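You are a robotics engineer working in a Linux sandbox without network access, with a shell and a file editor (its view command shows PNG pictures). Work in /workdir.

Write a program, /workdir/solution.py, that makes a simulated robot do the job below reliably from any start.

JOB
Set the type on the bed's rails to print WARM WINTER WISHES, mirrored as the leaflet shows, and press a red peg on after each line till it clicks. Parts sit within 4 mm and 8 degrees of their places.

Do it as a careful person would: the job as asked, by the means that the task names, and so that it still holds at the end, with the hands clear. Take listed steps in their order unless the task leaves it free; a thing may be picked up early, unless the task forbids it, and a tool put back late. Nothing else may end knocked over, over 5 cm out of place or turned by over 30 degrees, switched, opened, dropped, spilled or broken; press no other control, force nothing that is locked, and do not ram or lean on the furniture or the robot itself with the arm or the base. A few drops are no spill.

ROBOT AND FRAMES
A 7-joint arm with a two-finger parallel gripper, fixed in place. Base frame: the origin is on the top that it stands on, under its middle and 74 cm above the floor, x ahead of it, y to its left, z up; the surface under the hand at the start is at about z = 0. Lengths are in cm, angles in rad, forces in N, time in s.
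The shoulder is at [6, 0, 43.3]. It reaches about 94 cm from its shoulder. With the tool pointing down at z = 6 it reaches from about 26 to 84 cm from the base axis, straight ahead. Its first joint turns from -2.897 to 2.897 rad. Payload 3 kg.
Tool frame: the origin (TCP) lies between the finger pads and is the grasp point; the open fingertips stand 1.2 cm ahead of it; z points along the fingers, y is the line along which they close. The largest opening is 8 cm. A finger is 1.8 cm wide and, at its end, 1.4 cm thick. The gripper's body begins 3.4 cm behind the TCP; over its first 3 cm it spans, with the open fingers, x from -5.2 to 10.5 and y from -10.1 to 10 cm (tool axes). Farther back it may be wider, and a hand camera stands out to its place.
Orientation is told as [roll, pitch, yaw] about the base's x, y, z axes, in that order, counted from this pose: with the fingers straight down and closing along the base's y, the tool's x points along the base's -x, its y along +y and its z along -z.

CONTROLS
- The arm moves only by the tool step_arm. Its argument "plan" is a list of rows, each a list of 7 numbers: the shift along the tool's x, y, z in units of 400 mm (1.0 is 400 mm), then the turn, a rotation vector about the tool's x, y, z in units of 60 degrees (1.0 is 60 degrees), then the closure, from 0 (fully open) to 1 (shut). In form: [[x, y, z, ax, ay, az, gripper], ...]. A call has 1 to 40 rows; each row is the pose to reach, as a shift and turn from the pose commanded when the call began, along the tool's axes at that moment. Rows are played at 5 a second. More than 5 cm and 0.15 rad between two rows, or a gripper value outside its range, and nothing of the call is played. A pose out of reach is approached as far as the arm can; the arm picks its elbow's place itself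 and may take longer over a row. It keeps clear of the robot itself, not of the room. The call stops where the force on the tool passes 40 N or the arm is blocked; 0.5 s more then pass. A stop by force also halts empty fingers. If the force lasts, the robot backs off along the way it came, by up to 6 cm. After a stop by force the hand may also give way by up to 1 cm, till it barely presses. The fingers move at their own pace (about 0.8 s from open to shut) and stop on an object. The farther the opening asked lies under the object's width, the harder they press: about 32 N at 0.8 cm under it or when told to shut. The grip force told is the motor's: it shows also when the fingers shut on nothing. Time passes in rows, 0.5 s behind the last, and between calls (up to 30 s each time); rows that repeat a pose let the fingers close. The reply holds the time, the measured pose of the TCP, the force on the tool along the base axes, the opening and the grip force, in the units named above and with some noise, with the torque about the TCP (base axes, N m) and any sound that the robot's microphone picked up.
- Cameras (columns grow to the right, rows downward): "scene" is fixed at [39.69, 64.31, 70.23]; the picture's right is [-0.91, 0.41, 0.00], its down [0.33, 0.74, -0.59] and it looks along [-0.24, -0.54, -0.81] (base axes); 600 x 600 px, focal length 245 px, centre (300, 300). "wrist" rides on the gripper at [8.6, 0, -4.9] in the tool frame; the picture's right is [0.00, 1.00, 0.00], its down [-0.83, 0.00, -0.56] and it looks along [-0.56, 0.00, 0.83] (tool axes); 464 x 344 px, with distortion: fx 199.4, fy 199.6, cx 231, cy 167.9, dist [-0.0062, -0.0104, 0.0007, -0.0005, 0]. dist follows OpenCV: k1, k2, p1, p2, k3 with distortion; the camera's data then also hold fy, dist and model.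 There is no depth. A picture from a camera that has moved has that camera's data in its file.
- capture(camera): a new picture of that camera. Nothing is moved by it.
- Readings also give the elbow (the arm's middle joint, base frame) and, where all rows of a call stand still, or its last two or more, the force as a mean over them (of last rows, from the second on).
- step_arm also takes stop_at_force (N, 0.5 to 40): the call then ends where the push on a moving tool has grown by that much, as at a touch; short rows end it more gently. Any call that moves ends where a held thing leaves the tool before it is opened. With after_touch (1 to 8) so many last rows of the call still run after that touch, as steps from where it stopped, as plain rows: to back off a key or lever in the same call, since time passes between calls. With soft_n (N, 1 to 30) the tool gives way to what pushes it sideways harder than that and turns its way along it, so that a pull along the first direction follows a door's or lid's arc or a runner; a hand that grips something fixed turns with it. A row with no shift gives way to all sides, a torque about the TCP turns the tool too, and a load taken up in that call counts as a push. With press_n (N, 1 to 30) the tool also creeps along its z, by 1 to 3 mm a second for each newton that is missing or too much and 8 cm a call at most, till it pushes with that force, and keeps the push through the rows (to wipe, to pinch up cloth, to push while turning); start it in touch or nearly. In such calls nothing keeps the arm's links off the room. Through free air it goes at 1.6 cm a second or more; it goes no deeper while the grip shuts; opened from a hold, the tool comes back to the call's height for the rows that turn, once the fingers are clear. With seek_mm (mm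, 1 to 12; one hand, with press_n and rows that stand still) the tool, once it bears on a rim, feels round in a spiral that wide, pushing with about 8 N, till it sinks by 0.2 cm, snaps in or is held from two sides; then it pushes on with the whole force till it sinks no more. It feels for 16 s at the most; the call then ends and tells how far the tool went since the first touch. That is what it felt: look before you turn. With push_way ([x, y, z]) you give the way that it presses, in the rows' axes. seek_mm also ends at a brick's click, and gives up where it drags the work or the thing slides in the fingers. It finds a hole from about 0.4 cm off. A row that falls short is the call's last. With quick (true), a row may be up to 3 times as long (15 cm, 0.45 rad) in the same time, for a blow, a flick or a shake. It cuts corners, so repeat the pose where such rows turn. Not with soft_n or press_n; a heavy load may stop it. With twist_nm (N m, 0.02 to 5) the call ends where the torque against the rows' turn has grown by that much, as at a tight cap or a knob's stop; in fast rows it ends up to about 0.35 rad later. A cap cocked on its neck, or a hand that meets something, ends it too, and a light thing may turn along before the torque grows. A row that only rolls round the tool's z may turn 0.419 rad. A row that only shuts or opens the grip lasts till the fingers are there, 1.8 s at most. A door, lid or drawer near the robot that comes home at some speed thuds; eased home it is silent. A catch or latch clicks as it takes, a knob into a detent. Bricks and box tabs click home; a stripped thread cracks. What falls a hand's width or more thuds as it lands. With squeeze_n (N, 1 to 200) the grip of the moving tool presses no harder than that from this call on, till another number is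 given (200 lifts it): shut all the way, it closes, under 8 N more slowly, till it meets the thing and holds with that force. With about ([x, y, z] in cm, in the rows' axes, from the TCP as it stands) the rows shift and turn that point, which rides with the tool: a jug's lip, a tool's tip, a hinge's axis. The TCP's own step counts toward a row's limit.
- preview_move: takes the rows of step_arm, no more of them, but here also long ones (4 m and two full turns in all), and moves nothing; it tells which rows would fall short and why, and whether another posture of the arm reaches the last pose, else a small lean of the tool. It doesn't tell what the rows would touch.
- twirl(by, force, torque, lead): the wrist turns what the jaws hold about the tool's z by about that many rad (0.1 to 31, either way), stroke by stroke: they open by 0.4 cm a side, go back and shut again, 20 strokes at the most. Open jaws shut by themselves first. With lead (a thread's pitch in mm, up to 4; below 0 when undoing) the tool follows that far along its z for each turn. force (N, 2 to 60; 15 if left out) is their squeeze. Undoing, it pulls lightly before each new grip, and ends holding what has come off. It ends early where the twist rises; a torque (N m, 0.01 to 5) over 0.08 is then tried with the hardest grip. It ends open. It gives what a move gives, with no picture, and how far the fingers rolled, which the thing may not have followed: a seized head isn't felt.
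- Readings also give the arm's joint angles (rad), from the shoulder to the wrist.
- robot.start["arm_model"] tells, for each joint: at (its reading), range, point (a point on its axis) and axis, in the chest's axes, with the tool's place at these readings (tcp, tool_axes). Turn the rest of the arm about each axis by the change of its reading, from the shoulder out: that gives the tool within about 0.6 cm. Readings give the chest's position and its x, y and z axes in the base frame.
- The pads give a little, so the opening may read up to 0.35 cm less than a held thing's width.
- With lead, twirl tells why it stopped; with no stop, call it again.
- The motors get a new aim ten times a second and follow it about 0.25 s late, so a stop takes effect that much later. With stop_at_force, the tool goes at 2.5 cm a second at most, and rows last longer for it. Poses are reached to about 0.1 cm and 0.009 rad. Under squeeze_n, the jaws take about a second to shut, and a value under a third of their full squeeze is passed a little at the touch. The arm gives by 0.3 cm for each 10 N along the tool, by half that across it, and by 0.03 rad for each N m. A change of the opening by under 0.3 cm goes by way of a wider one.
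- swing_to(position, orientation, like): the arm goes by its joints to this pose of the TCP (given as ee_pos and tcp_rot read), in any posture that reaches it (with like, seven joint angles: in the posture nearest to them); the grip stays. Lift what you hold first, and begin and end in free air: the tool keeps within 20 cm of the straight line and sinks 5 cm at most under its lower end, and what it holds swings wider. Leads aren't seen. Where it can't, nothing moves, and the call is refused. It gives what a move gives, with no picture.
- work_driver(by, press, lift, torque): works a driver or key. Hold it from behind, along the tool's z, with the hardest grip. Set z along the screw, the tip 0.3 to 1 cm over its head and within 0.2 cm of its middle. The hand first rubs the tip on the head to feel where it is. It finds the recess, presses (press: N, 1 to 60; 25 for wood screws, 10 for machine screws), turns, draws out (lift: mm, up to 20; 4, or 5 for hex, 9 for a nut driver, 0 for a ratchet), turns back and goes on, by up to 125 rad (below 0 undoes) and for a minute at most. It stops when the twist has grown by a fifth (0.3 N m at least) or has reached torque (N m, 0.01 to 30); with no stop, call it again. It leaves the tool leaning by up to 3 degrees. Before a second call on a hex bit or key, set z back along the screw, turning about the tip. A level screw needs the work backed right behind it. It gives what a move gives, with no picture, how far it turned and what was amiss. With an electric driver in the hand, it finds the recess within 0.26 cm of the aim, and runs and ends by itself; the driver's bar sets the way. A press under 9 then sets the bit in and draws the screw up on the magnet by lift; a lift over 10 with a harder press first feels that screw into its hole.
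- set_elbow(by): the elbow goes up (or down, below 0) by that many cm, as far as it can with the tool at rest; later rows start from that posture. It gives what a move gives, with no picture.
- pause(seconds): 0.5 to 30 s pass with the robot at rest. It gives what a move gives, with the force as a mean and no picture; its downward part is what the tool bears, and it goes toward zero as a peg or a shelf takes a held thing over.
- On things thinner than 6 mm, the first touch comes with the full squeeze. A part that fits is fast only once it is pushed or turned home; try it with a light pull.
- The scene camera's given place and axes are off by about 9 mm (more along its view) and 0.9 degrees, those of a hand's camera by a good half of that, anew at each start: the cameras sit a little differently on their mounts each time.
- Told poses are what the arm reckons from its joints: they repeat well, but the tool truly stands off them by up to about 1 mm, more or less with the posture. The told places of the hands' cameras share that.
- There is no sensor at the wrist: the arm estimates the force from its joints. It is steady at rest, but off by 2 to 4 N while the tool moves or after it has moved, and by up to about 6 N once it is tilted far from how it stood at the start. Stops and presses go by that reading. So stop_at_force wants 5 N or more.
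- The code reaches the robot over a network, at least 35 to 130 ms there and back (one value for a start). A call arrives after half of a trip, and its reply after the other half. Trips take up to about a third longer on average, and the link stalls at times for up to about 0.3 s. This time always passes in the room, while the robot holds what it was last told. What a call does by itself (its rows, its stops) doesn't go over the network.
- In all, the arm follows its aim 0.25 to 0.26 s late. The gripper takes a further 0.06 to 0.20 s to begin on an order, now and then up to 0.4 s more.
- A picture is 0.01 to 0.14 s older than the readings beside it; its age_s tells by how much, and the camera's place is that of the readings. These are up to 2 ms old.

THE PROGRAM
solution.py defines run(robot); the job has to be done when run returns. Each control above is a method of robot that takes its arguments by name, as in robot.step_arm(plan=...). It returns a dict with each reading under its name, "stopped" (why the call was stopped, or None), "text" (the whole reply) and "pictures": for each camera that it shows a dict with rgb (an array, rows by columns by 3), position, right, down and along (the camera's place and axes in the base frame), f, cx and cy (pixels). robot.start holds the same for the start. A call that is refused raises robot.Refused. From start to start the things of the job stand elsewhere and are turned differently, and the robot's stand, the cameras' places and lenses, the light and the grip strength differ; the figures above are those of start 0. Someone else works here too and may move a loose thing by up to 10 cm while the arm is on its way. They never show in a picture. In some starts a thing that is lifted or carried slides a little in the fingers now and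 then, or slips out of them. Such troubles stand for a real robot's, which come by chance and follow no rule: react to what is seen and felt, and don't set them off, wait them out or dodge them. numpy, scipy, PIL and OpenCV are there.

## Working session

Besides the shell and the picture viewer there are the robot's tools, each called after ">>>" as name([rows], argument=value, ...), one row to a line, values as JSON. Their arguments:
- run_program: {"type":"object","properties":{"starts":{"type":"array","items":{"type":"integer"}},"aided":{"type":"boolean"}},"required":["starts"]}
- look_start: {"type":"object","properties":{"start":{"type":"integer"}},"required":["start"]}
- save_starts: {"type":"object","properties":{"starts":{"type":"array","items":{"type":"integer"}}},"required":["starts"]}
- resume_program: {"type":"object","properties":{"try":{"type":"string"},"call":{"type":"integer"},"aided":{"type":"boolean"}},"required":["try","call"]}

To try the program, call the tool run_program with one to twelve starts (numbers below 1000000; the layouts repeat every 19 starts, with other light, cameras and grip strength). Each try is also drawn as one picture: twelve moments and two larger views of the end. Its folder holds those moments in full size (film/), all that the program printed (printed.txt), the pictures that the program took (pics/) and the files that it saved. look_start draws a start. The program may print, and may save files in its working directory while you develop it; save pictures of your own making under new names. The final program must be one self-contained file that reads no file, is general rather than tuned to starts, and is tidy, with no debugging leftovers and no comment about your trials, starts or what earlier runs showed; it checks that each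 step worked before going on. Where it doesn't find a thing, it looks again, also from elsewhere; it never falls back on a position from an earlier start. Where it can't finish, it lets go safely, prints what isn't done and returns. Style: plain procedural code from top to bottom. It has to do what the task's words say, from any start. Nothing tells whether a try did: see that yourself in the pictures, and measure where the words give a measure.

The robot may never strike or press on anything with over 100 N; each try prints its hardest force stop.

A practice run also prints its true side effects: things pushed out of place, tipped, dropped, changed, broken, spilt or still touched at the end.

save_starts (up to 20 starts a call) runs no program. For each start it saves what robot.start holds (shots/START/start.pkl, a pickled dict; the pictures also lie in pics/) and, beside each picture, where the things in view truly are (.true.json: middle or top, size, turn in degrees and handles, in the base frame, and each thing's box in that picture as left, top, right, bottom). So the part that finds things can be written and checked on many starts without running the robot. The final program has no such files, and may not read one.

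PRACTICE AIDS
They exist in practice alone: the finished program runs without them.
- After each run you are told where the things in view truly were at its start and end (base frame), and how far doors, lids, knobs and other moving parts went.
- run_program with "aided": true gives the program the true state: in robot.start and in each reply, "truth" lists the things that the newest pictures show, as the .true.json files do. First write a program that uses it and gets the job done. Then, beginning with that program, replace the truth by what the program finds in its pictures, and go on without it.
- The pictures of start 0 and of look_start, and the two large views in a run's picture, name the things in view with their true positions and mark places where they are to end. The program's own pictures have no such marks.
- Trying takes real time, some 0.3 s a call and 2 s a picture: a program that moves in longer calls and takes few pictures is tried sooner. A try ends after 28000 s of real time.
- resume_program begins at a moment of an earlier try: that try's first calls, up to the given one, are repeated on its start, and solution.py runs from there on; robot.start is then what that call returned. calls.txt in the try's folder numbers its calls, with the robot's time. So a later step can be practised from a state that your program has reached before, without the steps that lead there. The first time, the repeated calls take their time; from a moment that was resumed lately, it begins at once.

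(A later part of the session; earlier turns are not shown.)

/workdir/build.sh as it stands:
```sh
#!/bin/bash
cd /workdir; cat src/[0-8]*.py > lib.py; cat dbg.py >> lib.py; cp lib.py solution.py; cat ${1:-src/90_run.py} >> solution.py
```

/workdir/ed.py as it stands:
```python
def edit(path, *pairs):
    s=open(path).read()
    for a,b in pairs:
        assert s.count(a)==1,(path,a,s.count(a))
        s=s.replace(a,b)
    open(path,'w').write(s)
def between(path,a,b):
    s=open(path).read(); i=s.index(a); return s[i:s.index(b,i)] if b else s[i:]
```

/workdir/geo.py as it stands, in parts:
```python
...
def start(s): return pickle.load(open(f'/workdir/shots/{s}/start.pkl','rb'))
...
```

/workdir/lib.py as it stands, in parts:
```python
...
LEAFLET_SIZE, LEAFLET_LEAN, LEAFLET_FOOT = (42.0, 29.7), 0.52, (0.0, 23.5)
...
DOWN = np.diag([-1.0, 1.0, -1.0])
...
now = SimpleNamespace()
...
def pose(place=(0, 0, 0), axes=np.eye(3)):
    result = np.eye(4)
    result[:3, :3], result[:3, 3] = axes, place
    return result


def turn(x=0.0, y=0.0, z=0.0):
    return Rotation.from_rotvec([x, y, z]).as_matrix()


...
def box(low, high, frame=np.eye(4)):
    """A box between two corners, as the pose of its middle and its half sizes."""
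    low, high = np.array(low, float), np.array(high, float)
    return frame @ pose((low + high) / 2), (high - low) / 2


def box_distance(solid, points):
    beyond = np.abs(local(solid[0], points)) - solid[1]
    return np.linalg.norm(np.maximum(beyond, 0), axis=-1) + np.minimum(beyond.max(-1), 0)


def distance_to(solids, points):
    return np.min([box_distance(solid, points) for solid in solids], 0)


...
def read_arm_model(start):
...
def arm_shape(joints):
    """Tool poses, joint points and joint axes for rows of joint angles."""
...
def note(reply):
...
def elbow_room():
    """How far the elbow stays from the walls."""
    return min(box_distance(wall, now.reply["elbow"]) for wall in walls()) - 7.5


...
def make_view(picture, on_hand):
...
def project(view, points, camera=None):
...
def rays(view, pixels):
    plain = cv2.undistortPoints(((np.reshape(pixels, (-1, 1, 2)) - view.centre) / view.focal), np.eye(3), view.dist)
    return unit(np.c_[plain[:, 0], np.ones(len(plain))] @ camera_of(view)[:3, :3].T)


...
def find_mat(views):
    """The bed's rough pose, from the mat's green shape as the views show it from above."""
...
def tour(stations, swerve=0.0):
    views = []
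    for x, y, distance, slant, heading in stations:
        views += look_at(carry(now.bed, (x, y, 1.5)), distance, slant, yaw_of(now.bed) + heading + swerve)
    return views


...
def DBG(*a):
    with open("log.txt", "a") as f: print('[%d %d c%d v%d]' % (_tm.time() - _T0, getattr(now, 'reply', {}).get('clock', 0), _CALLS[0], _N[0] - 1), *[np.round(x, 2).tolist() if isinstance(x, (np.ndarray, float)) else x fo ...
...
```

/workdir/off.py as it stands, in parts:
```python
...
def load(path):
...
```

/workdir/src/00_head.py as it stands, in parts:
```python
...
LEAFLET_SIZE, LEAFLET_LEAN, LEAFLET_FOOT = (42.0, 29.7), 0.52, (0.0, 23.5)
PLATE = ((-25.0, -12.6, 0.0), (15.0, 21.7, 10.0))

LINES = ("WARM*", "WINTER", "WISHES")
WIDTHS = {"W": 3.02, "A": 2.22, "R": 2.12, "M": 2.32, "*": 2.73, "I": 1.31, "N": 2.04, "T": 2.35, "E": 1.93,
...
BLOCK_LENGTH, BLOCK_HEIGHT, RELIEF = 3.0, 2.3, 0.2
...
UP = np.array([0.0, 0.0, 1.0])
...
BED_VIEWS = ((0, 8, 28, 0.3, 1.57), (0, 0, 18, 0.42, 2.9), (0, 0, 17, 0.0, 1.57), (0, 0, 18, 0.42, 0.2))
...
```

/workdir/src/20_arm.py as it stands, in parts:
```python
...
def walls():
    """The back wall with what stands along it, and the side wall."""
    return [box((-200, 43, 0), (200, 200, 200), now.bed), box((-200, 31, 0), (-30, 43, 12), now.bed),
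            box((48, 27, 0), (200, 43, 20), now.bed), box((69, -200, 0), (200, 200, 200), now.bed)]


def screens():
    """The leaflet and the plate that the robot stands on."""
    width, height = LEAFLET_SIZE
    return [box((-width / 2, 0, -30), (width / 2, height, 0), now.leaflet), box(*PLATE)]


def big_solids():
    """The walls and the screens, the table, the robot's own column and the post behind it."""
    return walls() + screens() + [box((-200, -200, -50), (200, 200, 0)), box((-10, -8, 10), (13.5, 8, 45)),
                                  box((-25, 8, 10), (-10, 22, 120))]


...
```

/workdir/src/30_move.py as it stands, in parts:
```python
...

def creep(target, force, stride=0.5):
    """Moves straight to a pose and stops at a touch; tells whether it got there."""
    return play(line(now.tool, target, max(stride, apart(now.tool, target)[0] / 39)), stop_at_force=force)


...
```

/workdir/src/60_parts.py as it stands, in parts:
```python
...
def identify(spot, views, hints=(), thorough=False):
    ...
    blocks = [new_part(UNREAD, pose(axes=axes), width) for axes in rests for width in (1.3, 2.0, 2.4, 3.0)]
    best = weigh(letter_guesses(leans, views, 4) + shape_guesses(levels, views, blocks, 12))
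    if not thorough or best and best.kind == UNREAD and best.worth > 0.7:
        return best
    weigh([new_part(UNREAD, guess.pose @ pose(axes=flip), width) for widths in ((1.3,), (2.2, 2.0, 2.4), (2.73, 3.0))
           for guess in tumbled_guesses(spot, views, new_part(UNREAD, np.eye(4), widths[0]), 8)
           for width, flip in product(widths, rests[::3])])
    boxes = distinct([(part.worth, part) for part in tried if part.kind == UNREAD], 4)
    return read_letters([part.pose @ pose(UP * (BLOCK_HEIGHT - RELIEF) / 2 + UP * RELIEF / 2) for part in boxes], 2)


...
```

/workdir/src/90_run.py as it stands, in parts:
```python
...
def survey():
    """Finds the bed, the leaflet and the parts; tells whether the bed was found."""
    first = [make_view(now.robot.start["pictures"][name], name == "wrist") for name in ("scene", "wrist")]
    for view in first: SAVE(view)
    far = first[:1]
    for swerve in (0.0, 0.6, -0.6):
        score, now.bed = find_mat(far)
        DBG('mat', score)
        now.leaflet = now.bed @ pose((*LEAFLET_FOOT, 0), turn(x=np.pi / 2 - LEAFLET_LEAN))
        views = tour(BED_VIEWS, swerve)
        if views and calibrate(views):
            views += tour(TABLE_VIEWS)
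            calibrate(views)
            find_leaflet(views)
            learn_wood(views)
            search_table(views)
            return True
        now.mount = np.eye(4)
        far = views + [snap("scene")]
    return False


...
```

View /workdir/runs/026_start12/pics/000_scene.png

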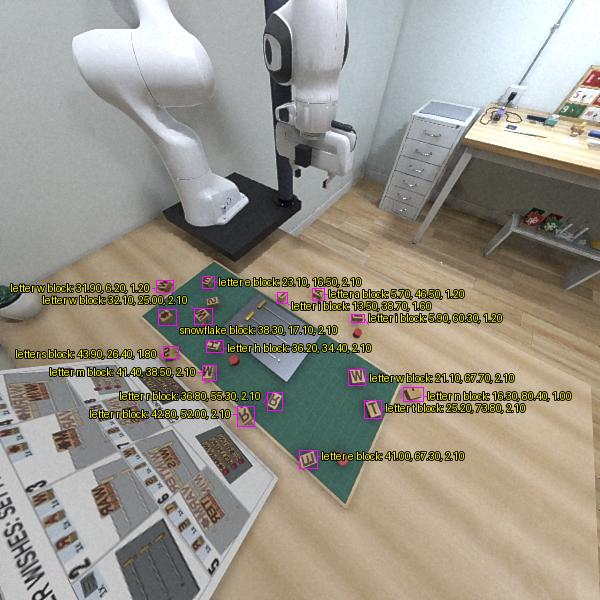

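```bash
cd /workdir && for d in 007 008 017 018; do echo == $d; ls runs/${d}_start12; head -c 1500 runs/${d}_start12/printed.txt; head -30 runs/${d}_start12/calls.txt; done; python3 -c "
import pickle,numpy as np
s=pickle.load(open('shots/12/start.pkl','rb'))
print(s['arm_model'])
"
```

```text
== 007
calls.txt
film
film.png
log.txt
pics
printed.txt
solution.py
views.pkl
1 0.3 s preview_move
2 0.3 s preview_move
3 0.4 s preview_move
4 0.5 s capture
== 008
calls.txt
film
film.png
log.txt
pics
printed.txt
solution.py
views.pkl
1 0.2 s preview_move
2 0.3 s preview_move
3 0.3 s preview_move
4 0.4 s preview_move
5 0.4 s preview_move
6 0.5 s preview_move
7 0.5 s preview_move
8 0.6 s preview_move
9 1.4 s set_elbow
10 1.5 s preview_move
11 1.5 s preview_move
12 1.6 s preview_move
13 1.6 s preview_move
14 1.7 s preview_move
15 1.7 s preview_move
16 1.8 s preview_move
17 1.8 s preview_move
18 1.9 s capture
== 017
calls.txt
film
film.png
pics
printed.txt
solution.py
0 would fall short: row 1, 2 (row 1: the arm would meet the robot's body; short by 11.4 cm and 0.0 rad; another posture of the arm r
1 would fall short: row 1, 2 (row 1: the arm would meet the robot's body; short by 12.5 cm and 0.0 rad; another posture of the arm r
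2 would fall short: row 2 (row 2: the arm would meet the robot's body; short by 45.4 cm and 0.0 rad; another posture of the arm reac
3 would fall short: row 2 (row 2: the arm would meet the robot's body; short by 48.0 cm and 0.0 rad; another posture of the arm reac
4 would fall short: row 1, 2 (row 1: the arm would meet the robot's body; short by 16.9 cm and 0.0 rad; another posture of the arm r
5 would fall short: row 1, 2 (row 1: the arm would meet the robot's body; short by 18.0 cm and 0.0 rad; another posture of the arm r
6 would fall short: row 1, 2 (row 1: the arm would meet the robot's body; short by 18.0 cm and 0.0 rad; another posture of the arm r
7 would fall short: row 1, 2 (row 1: the arm would meet the robot's body; short by 16.1 cm and 0.0 rad; another posture of the arm r
15 [ 0.78  -0.843  1.389  2.765  1.105  0.965  1.236] [-15.8, -10.12, 65.4] None clock: 1.2
{'stopped': None, 'text': "would fall short: row 1 (row 1: the arm would meet the robot's body; short by 42.8 cm and 0.0 rad; another posture of the arm reaches the last pose)", 'would fall short': "row 1 (row 1: the arm would meet the robot's body; short by 42.8 cm and 0.0 rad; another posture of the arm reaches the last pose)", 'pictures': 1 0.0 s preview_move
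2 0.1 s preview_move
3 0.1 s preview_move
4 0.2 s preview_move
5 0.2 s preview_move
6 0.3 s preview_move
7 0.3 s preview_move
8 0.3 s preview_move
9 1.2 s set_elbow
10 1.3 s preview_move
11 1.3 s preview_move
12 1.4 s preview_move
13 1.4 s preview_move
14 1.4 s preview_move
15 1.5 s preview_move
16 1.5 s preview_move
17 1.6 s preview_move
18 1.6 s preview_move
19 3.1 s set_elbow
20 3.2 s preview_move
== 018
calls.txt
film
film.png
pics
printed.txt
solution.py
399 0
1 0.0 s preview_move
2 0.1 s preview_move
3 0.1 s preview_move
4 0.2 s preview_move
5 0.2 s preview_move
6 0.3 s preview_move
7 0.3 s preview_move
8 0.3 s preview_move
9 0.4 s preview_move
10 0.5 s preview_move
11 0.5 s preview_move
12 0.5 s preview_move
13 0.6 s preview_move
14 0.6 s preview_move
15 0.7 s preview_move
16 0.7 s preview_move
17 0.8 s preview_move
18 0.8 s preview_move
19 0.8 s preview_move
20 0.9 s preview_move
21 0.9 s preview_move
22 1.0 s preview_move
23 1.0 s preview_move
24 1.1 s preview_move
25 1.1 s preview_move
26 1.2 s preview_move
27 1.2 s preview_move
28 1.3 s preview_move
29 1.3 s preview_move
30 1.4 s preview_move
{'at': [0.77964, -0.84369, 1.38858, 2.76495, 1.1041, 0.96587, 1.23534], 'range': [[-2.86234, 2.86234], [-1.72788, 1.72788], [-2.86234, 2.86234], [0.10472, 3.03687], [-2.86234, 2.86234], [-0.57596, 3.12414], [-3.64774, 2.07694]], 'point': [[6.0, 0.0, 0.0], [6.0, 0.0, 0.0], [-10.79, -16.6, 21.01], [-15.79, -10.13, 22.12], [-11.63, 24.12, 3.36], [-11.63, 24.12, 3.36], [-8.73, 32.43, -7.34]], 'axis': [[0.0, 0.0, 1.0], [-0.7031, 0.7111, 0.0], [-0.5313, -0.5253, 0.6647], [-0.5922, -0.3307, -0.7348], [0.2713, 0.7768, -0.5683], [-0.9441, 0.3297, 0.0001], [0.0001, 0.0004, -1.0]], 'slides': [False, False, False, False, False, False, False], 'tcp': [-8.73, 32.44, -17.34], 'tool_axes':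 [[-1.0, 0.0005, -0.0001], [0.0005, 1.0, 0.0004], [0.0001, 0.0004, -1.0]]}
```

```bash
cd /workdir && cut -c1-330 runs/017_start12/printed.txt | tail -n +9; echo; tail -45 runs/017_start12/solution.py; tail -8 runs/017_start12/calls.txt; echo; cut -c1-260 runs/008_start12/log.txt | head -30;  cut -c1-260 runs/007_start12/log.txt | head
```

```text
15 [ 0.78  -0.843  1.389  2.765  1.105  0.965  1.236] [-15.8, -10.12, 65.4] None clock: 1.2
{'stopped': None, 'text': "would fall short: row 1 (row 1: the arm would meet the robot's body; short by 42.8 cm and 0.0 rad; another posture of the arm reaches the last pose)", 'would fall short': "row 1 (row 1: the arm would meet the robot's body; short by 42.8 cm and 0.0 rad; another posture of the arm reaches the last pose)"
0 would fall short: row 1, 2 (row 1: the arm would meet the robot's body; short by 11.4 cm and 0.0 rad; another posture of the arm r
1 would fall short: row 1, 2 (row 1: the arm would meet the robot's body; short by 12.5 cm and 0.0 rad; another posture of the arm r
2 would fall short: row 2 (row 2: the arm would meet the robot's body; short by 45.4 cm and 0.0 rad; another posture of the arm reac
3 would fall short: row 2 (row 2: the arm would meet the robot's body; short by 48.0 cm and 0.0 rad; another posture of the arm reac
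4 would fall short: row 1, 2 (row 1: the arm would meet the robot's body; short by 16.9 cm and 0.0 rad; another posture of the arm r
5 would fall short: row 1, 2 (row 1: the arm would meet the robot's body; short by 18.0 cm and 0.0 rad; another posture of the arm r
6 would fall short: row 1, 2 (row 1: the arm would meet the robot's body; short by 18.0 cm and 0.0 rad; another posture of the arm r
7 would fall short: row 1, 2 (row 1: the arm would meet the robot's body; short by 16.1 cm and 0.0 rad; another posture of the arm r
-15 [ 0.684 -1.384  1.459  2.731  1.395  1.443  1.094] [-23.09, -13.09, 49.99] None clock: 3.1
{'stopped': None, 'text': "would fall short: row 1 (row 1: the arm would meet the robot's body; short by 42.3 cm and 0.0 rad; another posture of the arm reaches the last pose)", 'would fall short': "row 1 (row 1: the arm would meet the robot's body; short by 42.3 cm and 0.0 rad; another posture of the arm reaches the last pose)"

    with open("log.txt", "a") as f: print('[%d %d c%d v%d]' % (_tm.time() - _T0, getattr(now, 'reply', {}).get('clock', 0), _CALLS[0], _N[0] - 1), *[np.round(x, 2).tolist() if isinstance(x, (np.ndarray, float)) else x for x in a], file=f)
def _state():
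    return {k: v for k, v in vars(now).items() if k not in ('robot', 'views')} | {'reply': {k: v for k, v in now.reply.items() if k != 'pictures'}}
def SAVE(view):
    view.number = _N[0]; _N[0] += 1
    with open('views.pkl', 'ab') as f:
        _pk.dump({k: v for k, v in vars(view).items() if k in ('told', 'on_hand', 'tool', 'opening', 'rgb', 'focal', 'centre', 'dist', 'number')} | {'state': _state(), 'call': _CALLS[0], 'truth': getattr(now.robot, 'truth', None)}, f)
def CHECK(name):
    DBG('CHECK', name)
    _pk.dump(_state(), open('state_%d.pkl' % _CALLS[0], 'wb'))
def RESTORE(robot, path):
    now.shunned = []; vars(now).update(_pk.load(open('/workdir/runs/' + path, 'rb'))); now.robot = COUNTED(robot); _CALLS[0] = int(path.split('_')[-1][:-4])
class COUNTED:
    def __init__(self, robot): self.robot, self.start, self.Refused = robot, robot.start, robot.Refused
    def __getattr__(self, name):
        if name == 'truth': return None
        def call(**k):
            r = getattr(self.robot, name)(**k); _CALLS[0] += 1
            if 'truth' in r: self.truth = r['truth']
            if r.get('stopped') or 'heard' in r: DBG('STOP', name, str(r.get('stopped'))[:70], '| HEARD', r.get('heard'))
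            return r
        return call


def rows_to(poses):
    rows = []
    for target in poses:
        step = np.linalg.inv(now.tool) @ target
        rows.append([*(step[:3, 3] / 40), *(rotation_vector(step[:3, :3]) / (np.pi / 3)), 0])
    return np.array(rows).tolist()

def run(robot):
    vars(now).update(robot=COUNTED(robot), mount=np.eye(4), parts=[], held=None, opening=8.0, rail_offset=0.0, shunned=[])
    note(robot.start); read_arm_model(robot.start)
    home = pose((40, 35, 28), now.tool[:3, :3])
    def probe():
        for h in range(8):
            step = shifted(now.tool, turn(z=h * np.pi / 4) @ (18, 0, 4))
            r = robot.preview_move(plan=rows_to([step, home]))
            print(h, r['text'][:130])
    probe()
    for by in (15, -15):
        r = note(robot.set_elbow(by=by)); print(by, now.joints, r['elbow'], r['stopped'], r['text'][:200].split('\n')[0])
        print(robot.preview_move(plan=rows_to([home])))
        if by > 0: probe()
13 1.4 s preview_move
14 1.4 s preview_move
15 1.5 s preview_move
16 1.5 s preview_move
17 1.6 s preview_move
18 1.6 s preview_move
19 3.1 s set_elbow
20 3.2 s preview_move

[   0.3    0.0] 0.73 [25.0, 43.0] -1.57
[   0.3    0.0] [-15.8, -10.12, 65.4]
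[   1.3    0.0] (20, 0, 0) would fall short: row 2, 3, 4, 5, 6, 7, 8, 9, 10, 11 (row 2: the arm would meet the robot's body; short by 1.0 cm and 0.0 rad; another posture of the arm reaches the last pose)
[   2.0    0.0] (0, 20, 0) would fall short: row 8, 9, 10, 11, 12, 13, 14, 15 (row 8: the arm would meet the robot's body; short by 0.7 cm and 0.0 rad; another posture of the arm reaches the last pose)
[   2.6    0.0] (0, 0, 10) would fall short: row 5, 6, 7, 8, 9, 10, 11, 12, 13 (row 5: the arm would meet the robot's body; short by 3.4 cm and 0.017 rad; another posture of the arm reaches the last pose)
[   3.2    0.0] (0, 0, -10) would fall short: row 5, 6, 7, 8, 9, 10, 11, 12, 13 (row 5: the arm would meet the robot's body; short by 3.1 cm and 0.0 rad; another posture of the arm reaches the last pose)
[   4.1    0.0] (10, 20, 0) would fall short: row 2, 3, 4, 5, 6, 7, 8, 9, 10, 11, 12, 13 (row 2: the arm would meet the robot's body; short by 2.0 cm and 0.0 rad; another posture of the arm reaches the last pose)
[   4.9    0.0] (-10, 20, 0) would fall short: row 10, 11, 12, 13, 14, 15, 16, 17 (row 10: the arm would meet the robot's body; short by 3.1 cm and 0.0 rad; another posture of the arm reaches the last pose)
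[   5.5    0.0] (20, 10, 0) would fall short: row 2, 3, 4, 5, 6, 7, 8, 9, 10 (row 2: the arm would meet the robot's body; short by 3.2 cm and 0.0 rad; another posture of the arm reaches the last pose)
[   6.2    0.0] (20, -10, 0) would fall short: row 2, 3, 4, 5, 6, 7, 8, 9, 10, 11, 12 (row 2: the arm would meet the robot's body; short by 2.2 cm and 0.0 rad; another posture of the arm reaches the last pose)
[   6.9    1.4] clock: 1.4
ee_pos: [-8.75, 32.44, 25.96]
tcp_rot: [0.0, 0.0, 0.0]
force: [0.6, 0.6, -0.2]
moment: [-0.06, 0.05, 0.0]
gripper_width: 8.01
finger_force: 0.0
joint angles: [0.78, -0.843, 1.389, 2.765, 1.105, 0.965, 1.236]
elbow: [-15.8, -10.12, 65.4]
out of reach, approached as far as the arm can: row 1
chest position: [0.01, -0.01, 43.3]
chest axes: [[1.0, 0.0, 0.0], [0.0, 1.0, 0.0], [0.0, 0.0, 1.0]]
[   7.7    1.4] (20, 0, 0) would fall short: row 2, 3, 4, 5, 6, 7, 8, 9, 10, 11 (row 2: the arm would meet the robot's body; short by 1.0 cm and 0.0 rad; another posture of the arm reaches the last pose)
[   8.3    1.4] (0, 20, 0) would fall short: row 8, 9, 10, 11, 12, 13, 14, 15 (row 8: the arm would meet the robot's body; short by 0.7 cm and 0.0 rad; another posture of the arm reaches the last pose)
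[   8.8    1.4] (0, 0, 10) would fall short: row 5, 6, 7, 8, 9, 10, 11, 12, 13 (row 5: the arm would meet the robot's body; short by 3.4 cm and 0.017 rad; another posture of the arm reaches the last pose)
[   9.4    1.4] (0, 0, -10) would fall short: row 5, 6, 7, 8, 9, 10, 11, 12, 13 (row 5: the arm would meet the robot's body; short by 3.1 cm and 0.0 rad; another posture of the arm reaches the last pose)
[  10.2    1.4] (10, 20, 0) would fall short: row 2, 3, 4, 5, 6, 7, 8, 9, 10, 11, 12, 13 (row 2: the arm would meet the robot's body; short by 2.0 cm and 0.0 rad; another posture of the arm reaches the last pose)
[  10.8    1.4] (-10, 20, 0) would fall short: row 10, 11, 12, 13, 14, 15, 16, 17 (row 10: the arm would meet the robot's body; short by 3.1 cm and 0.0 rad; another posture of the arm reaches the last pose)
[  11.4    1.4] (20, 10, 0) would fall short: row 2, 3, 4, 5, 6, 7, 8, 9, 10 (row 2: the arm would meet the robot's body; short by 3.2 cm and 0.0 rad; another posture of the arm reaches the last pose)
[  12.1    1.4] (20, -10, 0) would fall short: row 2, 3, 4, 5, 6, 7, 8, 9, 10, 11, 12 (row 2: the arm would meet the robot's body; short by 2.2 cm and 0.0 rad; another posture of the arm reaches the last pose)
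[   0.3    0.0] 0.73 [25.0, 43.0] -1.57
[   1.3    0.0] {'stopped': None, 'text': "would fall short: row 4, 5, 6, 7, 8, 9, 10, 11, 12, 13, 14 (row 4: the arm would meet the robot's body; short by 2.9 cm and 0.035 rad; another posture of the arm reaches the last pose)", 'would fall short': "row 4, 5,
[   1.9    0.0] would fall short: row 2, 3, 4, 5, 6, 7, 8, 9, 10 (row 2: the arm would meet the robot's body; short by 3.2 cm and 0.017 rad; another posture of the arm reaches the last pose)
[   2.5    0.0] would fall short: row 1 (row 1: the arm would meet the robot's body; short by 37.0 cm and 0.105 rad; another posture of the arm reaches the last pose)
[   5.0    0.0] refused it found no way there; nothing moved
```

```bash
cd /workdir && cat > t43.py <<'E'
import pickle,numpy as np,cv2
from lib import *
s=pickle.load(open('shots/12/start.pkl','rb'))
now.held=None; note(s); read_arm_model(s); now.mount=np.eye(4)
v=make_view(s['pictures']['scene'],False)
eye=v.told[:3,3]
for px in ((285,207),(283,200)):
    r=rays(v,np.array([px],float))[0]
    for z in (4,7,10): print(px,z,(eye+r*(z-eye[2])/r[2]).round(1))
im=cv2.resize(v.rgb[:300,50:400],None,fx=3,fy=3,interpolation=cv2.INTER_CUBIC)
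for p in now.joint_points:
    q=(project(v,p)-(50,0))*3
    cv2.circle(im,tuple(int(a) for a in q),5,(255,0,0),-1)
for z in range(10,80,5):
    q=(project(v,np.array([-17.5,15,z]))-(50,0))*3
    cv2.circle(im,tuple(int(a) for a in q),3,(0,255,0),-1)
cv2.imwrite('a.png',im[...,::-1])
print(eye, now.joint_points)
E
python3 t43.py
```

```text
(285, 207) 4 [-21.1  11.4   4. ]
(285, 207) 7 [-17.5  14.6   7. ]
(285, 207) 10 [-13.9  17.8  10. ]
(283, 200) 4 [-24.6   7.4   4. ]
(283, 200) 7 [-20.8  10.9   7. ]
(283, 200) 10 [-17.   14.3  10. ]
[39.43 64.57 54.21] [[ 6.0100000e+00 -7.6000000e-03  4.3300000e+01]
 [ 6.0100000e+00 -7.6000000e-03  4.3300000e+01]
 [-1.0773360e+01 -1.6614316e+01  6.4310000e+01]
 [-1.5775948e+01 -1.0146316e+01  6.5420000e+01]
 [-1.1629648e+01  2.4105348e+01  4.6660000e+01]
 [-1.1629648e+01  2.4105348e+01  4.6660000e+01]
 [-8.7329720e+00  3.2416508e+01  3.5960000e+01]]
```

View /workdir/a.png

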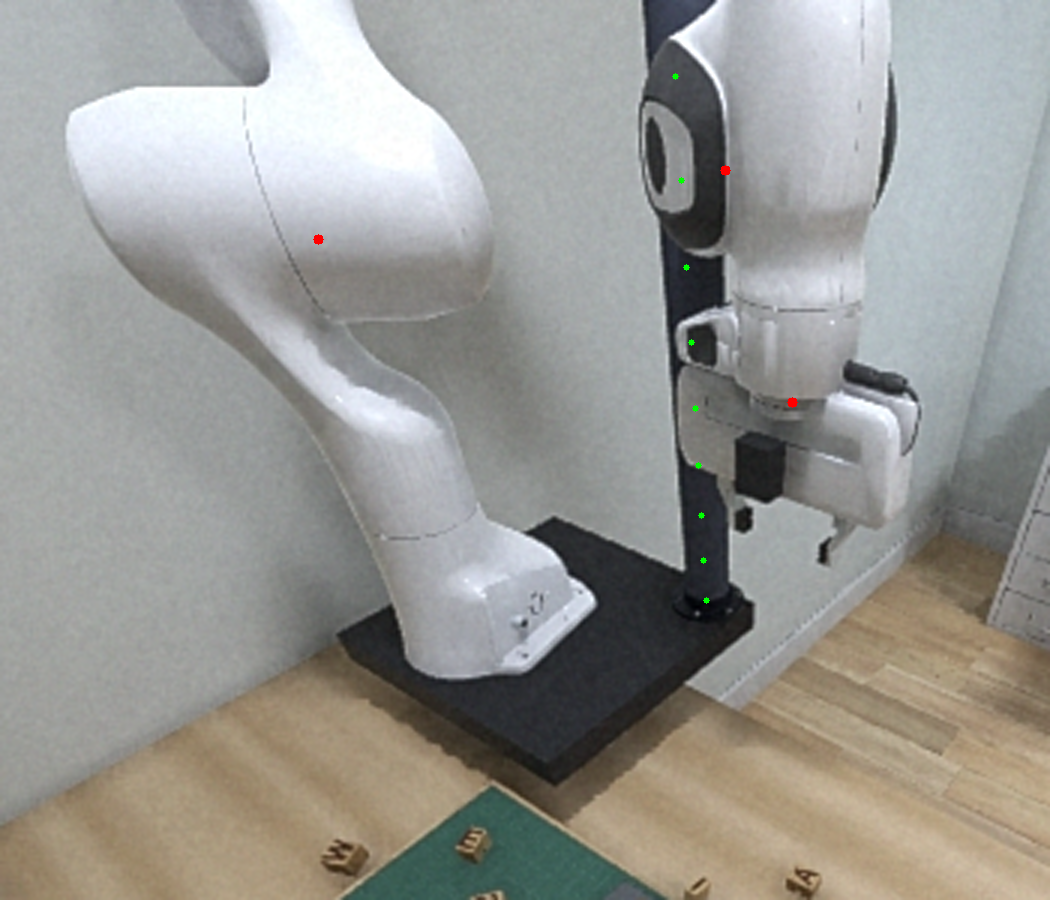

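```bash
cd /workdir && cat > exp9.py <<'E'


def swing(q):
    tool = arm_shape(np.array([q]))[0][0]
    rot = Rotation.from_matrix(tool[:3, :3] @ DOWN).as_euler("xyz")
    try:
        r = note(now.robot.swing_to(position=tool[:3, 3].tolist(), orientation=rot.tolist(), like=list(map(float, q))))
        return 'ok %s %s' % ((now.joints - q).round(2).tolist(), r['stopped'])
    except now.robot.Refused as e:
        return 'no ' + str(e)[:40]

def run(robot):
    vars(now).update(robot=robot, mount=np.eye(4), parts=[], held=None, opening=8.0, rail_offset=0.0, shunned=[])
    note(robot.start); read_arm_model(robot.start)
    q0 = now.joints.copy()
    for j in range(6):
        for s in (-1, 1):
            out = []
            for d in (0.08, 0.2, 0.45):
                q = q0.copy(); q[j] += s * d
                r = swing(q); out.append(r)
                if r.startswith('no'): break
            back = swing(q0) if np.abs(now.joints - q0).max() > 0.03 else ''
            print(j + 1, s, [o[:60] for o in out], '| back', back[:50])
E
./build.sh exp9.py
```

```text
(no output)
```

>>> run_program(starts=[12])

```text
start 12: the program ran to its end; ended at 15 s after 25 calls; force stops 0; side effects: none; picture: runs/027_start12/film.png
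truly, at the start (base frame, cm): letter w block middle [21.1, 67.7, 2.1], turned 132.0 degrees; letter a block middle [5.7, 46.5, 1.2], turned -175.0 degrees; letter r block middle [36.8, 55.3, 2.1], turned -81.0 degrees; letter m block middle [41.4, 38.5, 2.1], turned -51.0 degrees; snowflake block middle [38.3, 17.1, 2.1], turned 173.0 degrees; letter w block middle [32.1, 25.0, 2.1], turned -97.0 degrees; letter i block middle [13.5, 38.7, 1.6], turned -86.0 degrees; letter n block middle [16.3, 80.4, 1.0], turned 33.0 degrees; letter t block middle [25.2, 73.8, 2.1], turned 140.0 degrees; letter e block middle [23.1, 16.5, 2.1], turned -69.0 degrees; letter r block middle [42.8, 52.0, 2.1], turned -17.0 degrees; letter w block middle [31.9, 6.2, 1.2], turned -157.0 degrees; letter i block middle [5.9, 60.3, 1.2], turned 32.0 degrees; letter s block middle [43.9, 26.4, 1.8], turned 123.0 degrees; letter h block middle [36.2, 34.4, 2.1], turned -156.0 degrees; letter e block middle [41.0, 67.3, 2.1], turned 54.0 degrees
truly, at the end (base frame, cm): letter w block middle [21.1, 67.7, 2.1], turned 132.0 degrees; letter a block middle [5.7, 46.5, 1.2], turned -175.0 degrees; letter r block middle [36.8, 55.3, 2.1], turned -81.0 degrees; letter m block middle [41.4, 38.5, 2.1], turned -51.0 degrees; snowflake block middle [38.3, 17.1, 2.1], turned 173.0 degrees; letter w block middle [32.1, 25.0, 2.1], turned -97.0 degrees; letter i block middle [13.5, 38.7, 1.6], turned -86.0 degrees; letter n block middle [16.3, 80.4, 1.0], turned 33.0 degrees; letter t block middle [25.2, 73.8, 2.1], turned 140.0 degrees; letter e block middle [23.1, 16.5, 2.1], turned -69.0 degrees; letter r block middle [42.8, 52.0, 2.1], turned -17.0 degrees; letter w block middle [31.9,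 6.2, 1.2], turned -157.0 degrees; letter i block middle [5.9, 60.3, 1.2], turned 32.0 degrees; letter s block middle [43.9, 26.4, 1.8], turned 123.0 degrees; letter h block middle [36.2, 34.4, 2.1], turned -156.0 degrees; letter e block middle [41.0, 67.3, 2.1], turned 54.0 degrees
1 -1 ['no it found no way there; nothing moved'] | back 
1 1 ['no it found no way there; nothing moved'] | back 
2 -1 ['ok [-0.01, -0.01, 0.0, -0.0, 0.01, 0.02, -0.01] None', 'no it found no way there; nothing moved'] | back ok [-0.01, -0.01, 0.0, -0.0, 0.01, 0.01, -0.0] Non
2 1 ['no it found no way there; nothing moved'] | back 
3 -1 ['no it found no way there; nothing moved'] | back 
3 1 ['no it found no way there; nothing moved'] | back 
4 -1 ['ok [0.01, 0.03, -0.01, 0.0, -0.03, -0.02, 0.01] None', 'ok [0.0, 0.01, 0.0, 0.0, -0.01, -0.01, 0.01] None', 'ok [0.01, 0.04, 0.0, 0.0, -0.04, -0.03, 0.02] None'] | back ok [0.02, 0.04, -0.01, 0.01, -0.03, -0.04, 0.02] N
4 1 ['no it found no way there; nothing moved'] | back ok [0.01, 0.04, -0.01, 0.0, -0.03, -0.03, 0.02] No
5 -1 ['ok [0.01, 0.03, -0.01, 0.0, -0.03, -0.03, 0.01] None', 'no it found no way there; nothing moved'] | back ok [0.01, 0.03, -0.01, 0.0, -0.03, -0.03, 0.02] No
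5 1 ['no it found no way there; nothing moved'] | back ok [0.01, 0.03, -0.01, 0.0, -0.03, -0.03, 0.02] No
6 -1 ['ok [0.01, 0.01, -0.01, 0.0, -0.01, -0.01, 0.01] None', 'ok [-0.0, -0.02, 0.0, -0.0, 0.02, 0.02, -0.01] None', 'ok [0.01, 0.02, -0.01, 0.0, -0.02, -0.02, 0.01] None'] | back ok [0.01, 0.03, -0.01, 0.0, -0.02, -0.03, 0.02] No
6 1 ['no it found no way there; nothing moved'] | back ok [0.01, 0.03, -0.01, 0.0, -0.02, -0.03, 0.01] No
```

```bash
cd /workdir && python3 - <<'E'
s=open('exp9.py').read()
s=s[:s.index("    q0 = now.joints.copy()")]+'''    first = [make_view(robot.start["pictures"]["scene"], False)]
    score, now.bed = find_mat(first)
    now.leaflet = now.bed @ pose((*LEAFLET_FOOT, 0), turn(x=np.pi / 2 - LEAFLET_LEAN))
    home = np.array([1.0, 0, 0, 2.2, 0, 0.6, 1.0])
    for k in range(16):
        q = now.joints.copy()
        d = home - q
        tries = [('home', q + d * min(1, 0.4 / np.abs(d).max()))]
        for name, js in (('13', [0, 2]), ('2', [1]), ('56', [4, 5])):
            e = np.zeros(7); e[js] = np.clip(d[js], -0.35, 0.35)
            if np.abs(e).max() > 0.1: tries.append((name, q + e))
        if k < 2: tries = []
        tries.append(('4', q - 0.4 * np.eye(7)[3]))
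        for name, t in tries:
            r = swing(t)
            if r.startswith('ok'): break
        print(k, name, r[:2], now.joints.round(2).tolist(), now.tool[:3, 3].round().tolist(), now.reply['elbow'], now.reply['force'], round(elbow_room(), 1))
        if r.startswith('no') or np.abs(now.joints - home).max() < 0.1: break
'''
open('exp9.py','w').write(s)
E
./build.sh exp9.py
```

```text
(no output)
```

>>> run_program(starts=[12])

```text
start 12: the program ran to its end; ended at 24 s after 36 calls; force stops 0; side effects: none; picture: runs/028_start12/film.png
truly, at the start (base frame, cm): letter w block middle [21.1, 67.7, 2.1], turned 132.0 degrees; letter a block middle [5.7, 46.5, 1.2], turned -175.0 degrees; letter r block middle [36.8, 55.3, 2.1], turned -81.0 degrees; letter m block middle [41.4, 38.5, 2.1], turned -51.0 degrees; snowflake block middle [38.3, 17.1, 2.1], turned 173.0 degrees; letter w block middle [32.1, 25.0, 2.1], turned -97.0 degrees; letter i block middle [13.5, 38.7, 1.6], turned -86.0 degrees; letter n block middle [16.3, 80.4, 1.0], turned 33.0 degrees; letter t block middle [25.2, 73.8, 2.1], turned 140.0 degrees; letter e block middle [23.1, 16.5, 2.1], turned -69.0 degrees; letter r block middle [42.8, 52.0, 2.1], turned -17.0 degrees; letter w block middle [31.9, 6.2, 1.2], turned -157.0 degrees; letter i block middle [5.9, 60.3, 1.2], turned 32.0 degrees; letter s block middle [43.9, 26.4, 1.8], turned 123.0 degrees; letter h block middle [36.2, 34.4, 2.1], turned -156.0 degrees; letter e block middle [41.0, 67.3, 2.1], turned 54.0 degrees
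truly, at the end (base frame, cm): letter w block middle [21.1, 67.7, 2.1], turned 132.0 degrees; letter a block middle [5.7, 46.5, 1.2], turned -175.0 degrees; letter r block middle [36.8, 55.3, 2.1], turned -81.0 degrees; letter m block middle [41.4, 38.5, 2.1], turned -51.0 degrees; snowflake block middle [38.3, 17.1, 2.1], turned 173.0 degrees; letter w block middle [32.1, 25.0, 2.1], turned -97.0 degrees; letter i block middle [13.5, 38.7, 1.6], turned -86.0 degrees; letter n block middle [16.3, 80.4, 1.0], turned 33.0 degrees; letter t block middle [25.2, 73.8, 2.1], turned 140.0 degrees; letter e block middle [23.1, 16.5, 2.1], turned -69.0 degrees; letter r block middle [42.8, 52.0, 2.1], turned -17.0 degrees; letter i block middle [5.9, 60.3, 1.2], turned 32.0 degrees; letter s block middle [43.9, 26.4, 1.8], turned 123.0 degrees; letter h block middle [36.2, 34.4, 2.1], turned -156.0 degrees; letter e block middle [41.0, 67.3, 2.1], turned 54.0 degrees; letter s block middle [27.4, 23.9, 2.1], turned -127.0 degrees
0 4 ok [0.78, -0.81, 1.39, 2.36, 1.08, 0.95, 1.25] [-27.0, 40.0, 37.0] [-15.2, -9.69, 66.11] [1.2, 3.5, -0.6] 8.8
1 4 ok [0.79, -0.79, 1.4, 1.96, 1.05, 0.94, 1.26] [-44.0, 39.0, 52.0] [-14.9, -9.59, 66.49] [-1.2, 0.2, -0.3] 8.9
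2 13 ok [1.03, -0.75, 1.04, 1.96, 1.0, 0.9, 1.28] [-40.0, 38.0, 68.0] [-9.59, -12.3, 69.21] [1.2, 1.1, 0.5] 6.2
3 56 ok [1.03, -0.75, 1.04, 1.96, 0.65, 0.61, 1.28] [-37.0, 42.0, 74.0] [-9.59, -12.3, 69.21] [-2.0, -0.1, -1.0] 6.2
4 56 ok [1.05, -0.74, 1.04, 1.97, 0.26, 0.59, 1.31] [-36.0, 42.0, 74.0] [-9.19, -12.2, 69.49] [-1.0, 0.1, -2.7] 6.3
5 56 ok [1.04, -0.74, 1.04, 1.97, 0.02, 0.6, 1.29] [-35.0, 42.0, 74.0] [-9.39, -12.31, 69.4] [-0.9, -0.6, -0.1] 6.2
6 4 ok [1.04, -0.75, 1.04, 1.57, 0.04, 0.61, 1.28] [-45.0, 31.0, 93.0] [-9.5, -12.38, 69.21] [0.5, -0.5, -1.6] 6.1
7 2 ok [1.02, -0.42, 1.04, 1.57, 0.07, 0.6, 1.26] [-36.0, 46.0, 90.0] [-4.7, -3.89, 73.92] [0.4, 0.1, -1.3] 14.6
8 4 ok [1.04, -0.4, 1.04, 1.17, 0.03, 0.6, 1.28] [-38.0, 32.0, 110.0] [-4.5, -3.82, 74.0] [0.5, 0.4, -0.2] 14.7
9 13 ok [1.02, -0.4, 0.69, 1.17, 0.0, 0.6, 1.29] [-16.0, 39.0, 116.0] [-1.7, -2.6, 74.89] [-1.3, 1.1, -0.4] 15.9
10 13 ok [0.96, -0.4, 0.36, 1.16, 0.04, 0.6, 1.27] [5.0, 38.0, 120.0] [0.61, -2.6, 75.4] [1.0, 2.5, 0.1] 15.9
11 home ok [0.88, -0.25, 0.3, 1.56, 0.06, 0.61, 1.15] [25.0, 55.0, 94.0] [3.99, 1.41, 75.89] [-1.5, 2.2, -1.1] 19.9
12 home ok [0.85, -0.1, 0.21, 1.96, 0.05, 0.6, 1.04] [37.0, 56.0, 61.0] [7.98, 4.91, 75.51] [1.1, 1.3, -0.1] 23.4
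13 home ok [0.8, -0.0, 0.2, 2.21, -0.0, 0.6, 1.0] [38.0, 50.0, 42.0] [10.4, 6.9, 74.9] [0.4, 0.7, 0.5] 25.4
14 home ok [0.8, -0.0, 0.2, 2.2, -0.0, 0.6, 1.0] [38.0, 50.0, 42.0] [10.4, 6.9, 74.9] [-0.3, 1.7, -0.1] 25.4
15 home ok [0.8, 0.0, 0.2, 2.2, -0.0, 0.6, 1.0] [38.0, 50.0, 42.0] [10.51, 6.99, 74.89] [-2.0, 2.4, 1.0] 25.5
```

```bash
cd /workdir && cat > t44.py <<'E'
import pickle,numpy as np,glob
from lib import *
out=[]
for f in glob.glob('shots/*/start.pkl'):
    s=pickle.load(open(f,'rb')); n=int(f.split('/')[1])
    now.held=None; note(s); read_arm_model(s)
    tools,points,axes=arm_shape(now.joints[None])
    fore=np.vstack([np.linspace(points[0,3],points[0,5],12),np.linspace(points[0,5],tools[0,:3,3],6)])
    d=box_distance(box((-25, 8, 10), (-10, 22, 120)),fore)
    out.append((round(d[:12].min(),1),round(d[12:].min(),1),n,n%19,now.joints.round(1).tolist(),now.tool[:3,3].round().tolist()))
for o in sorted(out)[:14]: print(o)
print(len(out))
E
python3 t44.py
```

```text
(np.float64(-3.1), np.float64(2.1), 12, 12, [0.8, -0.8, 1.4, 2.8, 1.1, 1.0, 1.2], [-9.0, 32.0, 26.0])
(np.float64(6.0), np.float64(14.8), 202, 12, [0.9, -0.2, 1.0, 2.4, 0.2, 0.8, 1.7], [-8.0, 45.0, 35.0])
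(np.float64(6.2), np.float64(9.2), 54, 16, [1.2, -0.3, 0.7, 2.7, 0.3, 0.7, 1.7], [-7.0, 39.0, 30.0])
(np.float64(6.8), np.float64(9.7), 30, 11, [0.9, -0.3, 0.9, 2.7, 0.4, 0.6, 1.6], [-4.0, 38.0, 27.0])
(np.float64(7.5), np.float64(10.2), 215, 6, [1.2, -0.4, 0.7, 2.7, 0.3, 0.8, 1.6], [-3.0, 38.0, 32.0])
(np.float64(7.9), np.float64(18.5), 16, 16, [2.2, 0.1, -0.3, 2.4, 0.1, 0.7, 1.8], [-9.0, 49.0, 27.0])
(np.float64(8.3), np.float64(13.3), 88, 12, [0.9, -0.2, 0.9, 2.6, 0.3, 0.7, 1.6], [-2.0, 42.0, 30.0])
(np.float64(9.0), np.float64(14.2), 217, 8, [0.9, -0.2, 0.9, 2.6, 0.3, 0.7, 1.6], [-1.0, 42.0, 30.0])
(np.float64(10.1), np.float64(14.2), 52, 14, [1.0, -0.3, 0.7, 2.7, 0.3, 0.7, 1.4], [2.0, 40.0, 30.0])
(np.float64(10.3), np.float64(23.0), 45, 7, [2.2, 0.2, -0.5, 2.3, 0.2, 0.7, 1.6], [-1.0, 52.0, 26.0])
(np.float64(11.2), np.float64(21.0), 14, 14, [2.2, 0.1, -0.4, 2.4, 0.1, 0.7, 1.7], [-2.0, 50.0, 28.0])
(np.float64(13.0), np.float64(25.1), 11, 11, [1.9, 0.1, -0.2, 2.2, 0.0, 0.8, 1.6], [0.0, 53.0, 32.0])
(np.float64(13.2), np.float64(25.1), 26, 7, [2.0, 0.2, -0.3, 2.3, 0.1, 0.6, 1.5], [4.0, 52.0, 26.0])
(np.float64(13.8), np.float64(20.1), 13, 13, [1.1, -0.2, 0.5, 2.6, 0.1, 0.7, 1.5], [6.0, 44.0, 31.0])
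59
```

```bash
cd /workdir && cp -r src old/src_028 && python3 - <<'E'
from ed import *
edit('src/00_head.py', ('PLATE = ((-25.0, -12.6, 0.0), (15.0, 21.7, 10.0))\n', 'PLATE = ((-25.0, -12.6, 0.0), (15.0, 21.7, 10.0))\nPOST = ((-25.0, 8.0, 10.0), (-10.0, 22.0, 120.0))\n'))
edit('src/20_arm.py', ('''    return walls() + screens() + [box((-200, -200, -50), (200, 200, 0)), box((-10, -8, 10), (13.5, 8, 45)),
                                  box((-25, 8, 10), (-10, 22, 120))]''', '''    return walls() + screens() + [box((-200, -200, -50), (200, 200, 0)), box((-10, -8, 10), (13.5, 8, 45)), box(*POST)]'''))
edit('src/30_move.py', ('''def creep(target, force, stride=0.5):''', '''def swing(joints):
    """Goes by the joints to a nearby posture, if the walls and the robot's own body allow it."""
    tools, points, _ = arm_shape(joints[None])
    if distance_to(walls(), np.vstack([points[0], tools[0, :3, 3]])).min() < 11:
        return False
    orientation = Rotation.from_matrix(tools[0, :3, :3] @ DOWN).as_euler("xyz")
    try:
        note(now.robot.swing_to(position=tools[0, :3, 3].tolist(), orientation=orientation.tolist(), like=joints.tolist()))
    except now.robot.Refused:
        return False
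    DBG('swing', now.joints, elbow_room())
    return not now.reply["stopped"]


def forearm_at_post():
    points = arm_shape(now.joints[None])[1][0]
    return box_distance(box(*POST), np.linspace(points[3], points[5], 12)).min() < 3


def unwind():
    """Brings an arm that is caught at the post into the open, by way of an upright posture."""
    toward = now.bed[:3, 3] - now.joint_points[0]
    heading, roll = np.arctan2(toward[1], toward[0]), now.joints[6]
    for goal in ((heading, -0.3, 0, 1.1, 0, 0.6, roll), (heading, 0, 0, 2.1, 0, 0.6, roll)):
        for _ in range(16):
            whole = np.clip(goal - now.joints, -0.4, 0.4)
            steps = [whole * np.isin(range(7), some) for some in (range(7), [3], [0, 2], [1], [4, 5])]
            if not any(np.abs(step).max() > 0.25 and swing(now.joints + step) for step in steps):
                break


def creep(target, force, stride=0.5):'''))
edit('src/90_run.py', ('''        views = tour(BED_VIEWS, swerve)
''', '''        if forearm_at_post():
            unwind()
        views = tour(BED_VIEWS, swerve)
'''))
edit('src/60_parts.py', ("pose(UP * (BLOCK_HEIGHT - RELIEF) / 2 + UP * RELIEF / 2)", "pose(UP * BLOCK_HEIGHT / 2)"))
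E
./build.sh; python3 -c "import solution"
```

```text
(no output)
```

>>> save_starts(starts=[240,259,278,297,316,335,354,373,392,411,430,449,468,487,506,525,544,563,582,601])

```text
shots/240: start.pkl, pics/000_scene.true.json, pics/000_wrist.true.json
shots/259: start.pkl, pics/000_scene.true.json, pics/000_wrist.true.json
shots/278: start.pkl, pics/000_scene.true.json, pics/000_wrist.true.json
shots/297: start.pkl, pics/000_scene.true.json, pics/000_wrist.true.json
shots/316: start.pkl, pics/000_scene.true.json, pics/000_wrist.true.json
shots/335: start.pkl, pics/000_scene.true.json, pics/000_wrist.true.json
shots/354: start.pkl, pics/000_scene.true.json, pics/000_wrist.true.json
shots/373: start.pkl, pics/000_scene.true.json, pics/000_wrist.true.json
shots/392: start.pkl, pics/000_scene.true.json, pics/000_wrist.true.json
shots/411: start.pkl, pics/000_scene.true.json, pics/000_wrist.true.json
shots/430: start.pkl, pics/000_scene.true.json, pics/000_wrist.true.json
shots/449: start.pkl, pics/000_scene.true.json, pics/000_wrist.true.json
shots/468: start.pkl, pics/000_scene.true.json, pics/000_wrist.true.json
shots/487: start.pkl, pics/000_scene.true.json, pics/000_wrist.true.json
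shots/506: start.pkl, pics/000_scene.true.json, pics/000_wrist.true.json
shots/525: start.pkl, pics/000_scene.true.json, pics/000_wrist.true.json
shots/544: start.pkl, pics/000_scene.true.json, pics/000_wrist.true.json
shots/563: start.pkl, pics/000_scene.true.json, pics/000_wrist.true.json
shots/582: start.pkl, pics/000_scene.true.json, pics/000_wrist.true.json
shots/601: start.pkl, pics/000_scene.true.json, pics/000_wrist.true.json
```

>>> save_starts(starts=[244,263,282,301,320,239,258,277,296,315,234,253,272,291,236,255,274,242,261,280])

```text
shots/244: start.pkl, pics/000_scene.true.json, pics/000_wrist.true.json
shots/263: start.pkl, pics/000_scene.true.json, pics/000_wrist.true.json
shots/282: start.pkl, pics/000_scene.true.json, pics/000_wrist.true.json
shots/301: start.pkl, pics/000_scene.true.json, pics/000_wrist.true.json
shots/320: start.pkl, pics/000_scene.true.json, pics/000_wrist.true.json
shots/239: start.pkl, pics/000_scene.true.json, pics/000_wrist.true.json
shots/258: start.pkl, pics/000_scene.true.json, pics/000_wrist.true.json
shots/277: start.pkl, pics/000_scene.true.json, pics/000_wrist.true.json
shots/296: start.pkl, pics/000_scene.true.json, pics/000_wrist.true.json
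shots/315: start.pkl, pics/000_scene.true.json, pics/000_wrist.true.json
shots/234: start.pkl, pics/000_scene.true.json, pics/000_wrist.true.json
shots/253: start.pkl, pics/000_scene.true.json, pics/000_wrist.true.json
shots/272: start.pkl, pics/000_scene.true.json, pics/000_wrist.true.json
shots/291: start.pkl, pics/000_scene.true.json, pics/000_wrist.true.json
shots/236: start.pkl, pics/000_scene.true.json, pics/000_wrist.true.json
shots/255: start.pkl, pics/000_scene.true.json, pics/000_wrist.true.json
shots/274: start.pkl, pics/000_scene.true.json, pics/000_wrist.true.json
shots/242: start.pkl, pics/000_scene.true.json, pics/000_wrist.true.json
shots/261: start.pkl, pics/000_scene.true.json, pics/000_wrist.true.json
shots/280: start.pkl, pics/000_scene.true.json, pics/000_wrist.true.json
```

```bash
cd /workdir && python3 t44.py | sed 's/np.float64//g'
```

```text
((-3.1), (2.1), 12, 12, [0.8, -0.8, 1.4, 2.8, 1.1, 1.0, 1.2], [-9.0, 32.0, 26.0])
((6.0), (14.8), 202, 12, [0.9, -0.2, 1.0, 2.4, 0.2, 0.8, 1.7], [-8.0, 45.0, 35.0])
((6.2), (9.2), 54, 16, [1.2, -0.3, 0.7, 2.7, 0.3, 0.7, 1.7], [-7.0, 39.0, 30.0])
((6.7), (11.1), 263, 16, [1.2, -0.1, 0.7, 2.6, 0.2, 0.6, 1.8], [-8.0, 41.0, 29.0])
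((6.8), (9.7), 30, 11, [0.9, -0.3, 0.9, 2.7, 0.4, 0.6, 1.6], [-4.0, 38.0, 27.0])
((7.0), (11.6), 525, 12, [1.0, -0.3, 0.9, 2.6, 0.3, 0.7, 1.6], [-4.0, 41.0, 30.0])
((7.5), (10.2), 215, 6, [1.2, -0.4, 0.7, 2.7, 0.3, 0.8, 1.6], [-3.0, 38.0, 32.0])
((7.9), (13.7), 487, 12, [1.0, -0.1, 0.8, 2.5, 0.2, 0.7, 1.7], [-6.0, 43.0, 31.0])
((7.9), (18.5), 16, 16, [2.2, 0.1, -0.3, 2.4, 0.1, 0.7, 1.8], [-9.0, 49.0, 27.0])
((7.9), (23.2), 244, 16, [2.2, 0.3, -0.4, 2.2, 0.2, 0.7, 1.7], [-6.0, 53.0, 26.0])
((8.3), (13.3), 88, 12, [0.9, -0.2, 0.9, 2.6, 0.3, 0.7, 1.6], [-2.0, 42.0, 30.0])
((8.7), (16.8), 411, 12, [1.0, -0.2, 0.8, 2.4, 0.2, 0.8, 1.7], [-5.0, 46.0, 35.0])
((9.0), (14.2), 217, 8, [0.9, -0.2, 0.9, 2.6, 0.3, 0.7, 1.6], [-1.0, 42.0, 30.0])
((10.1), (14.2), 52, 14, [1.0, -0.3, 0.7, 2.7, 0.3, 0.7, 1.4], [2.0, 40.0, 30.0])
99
```

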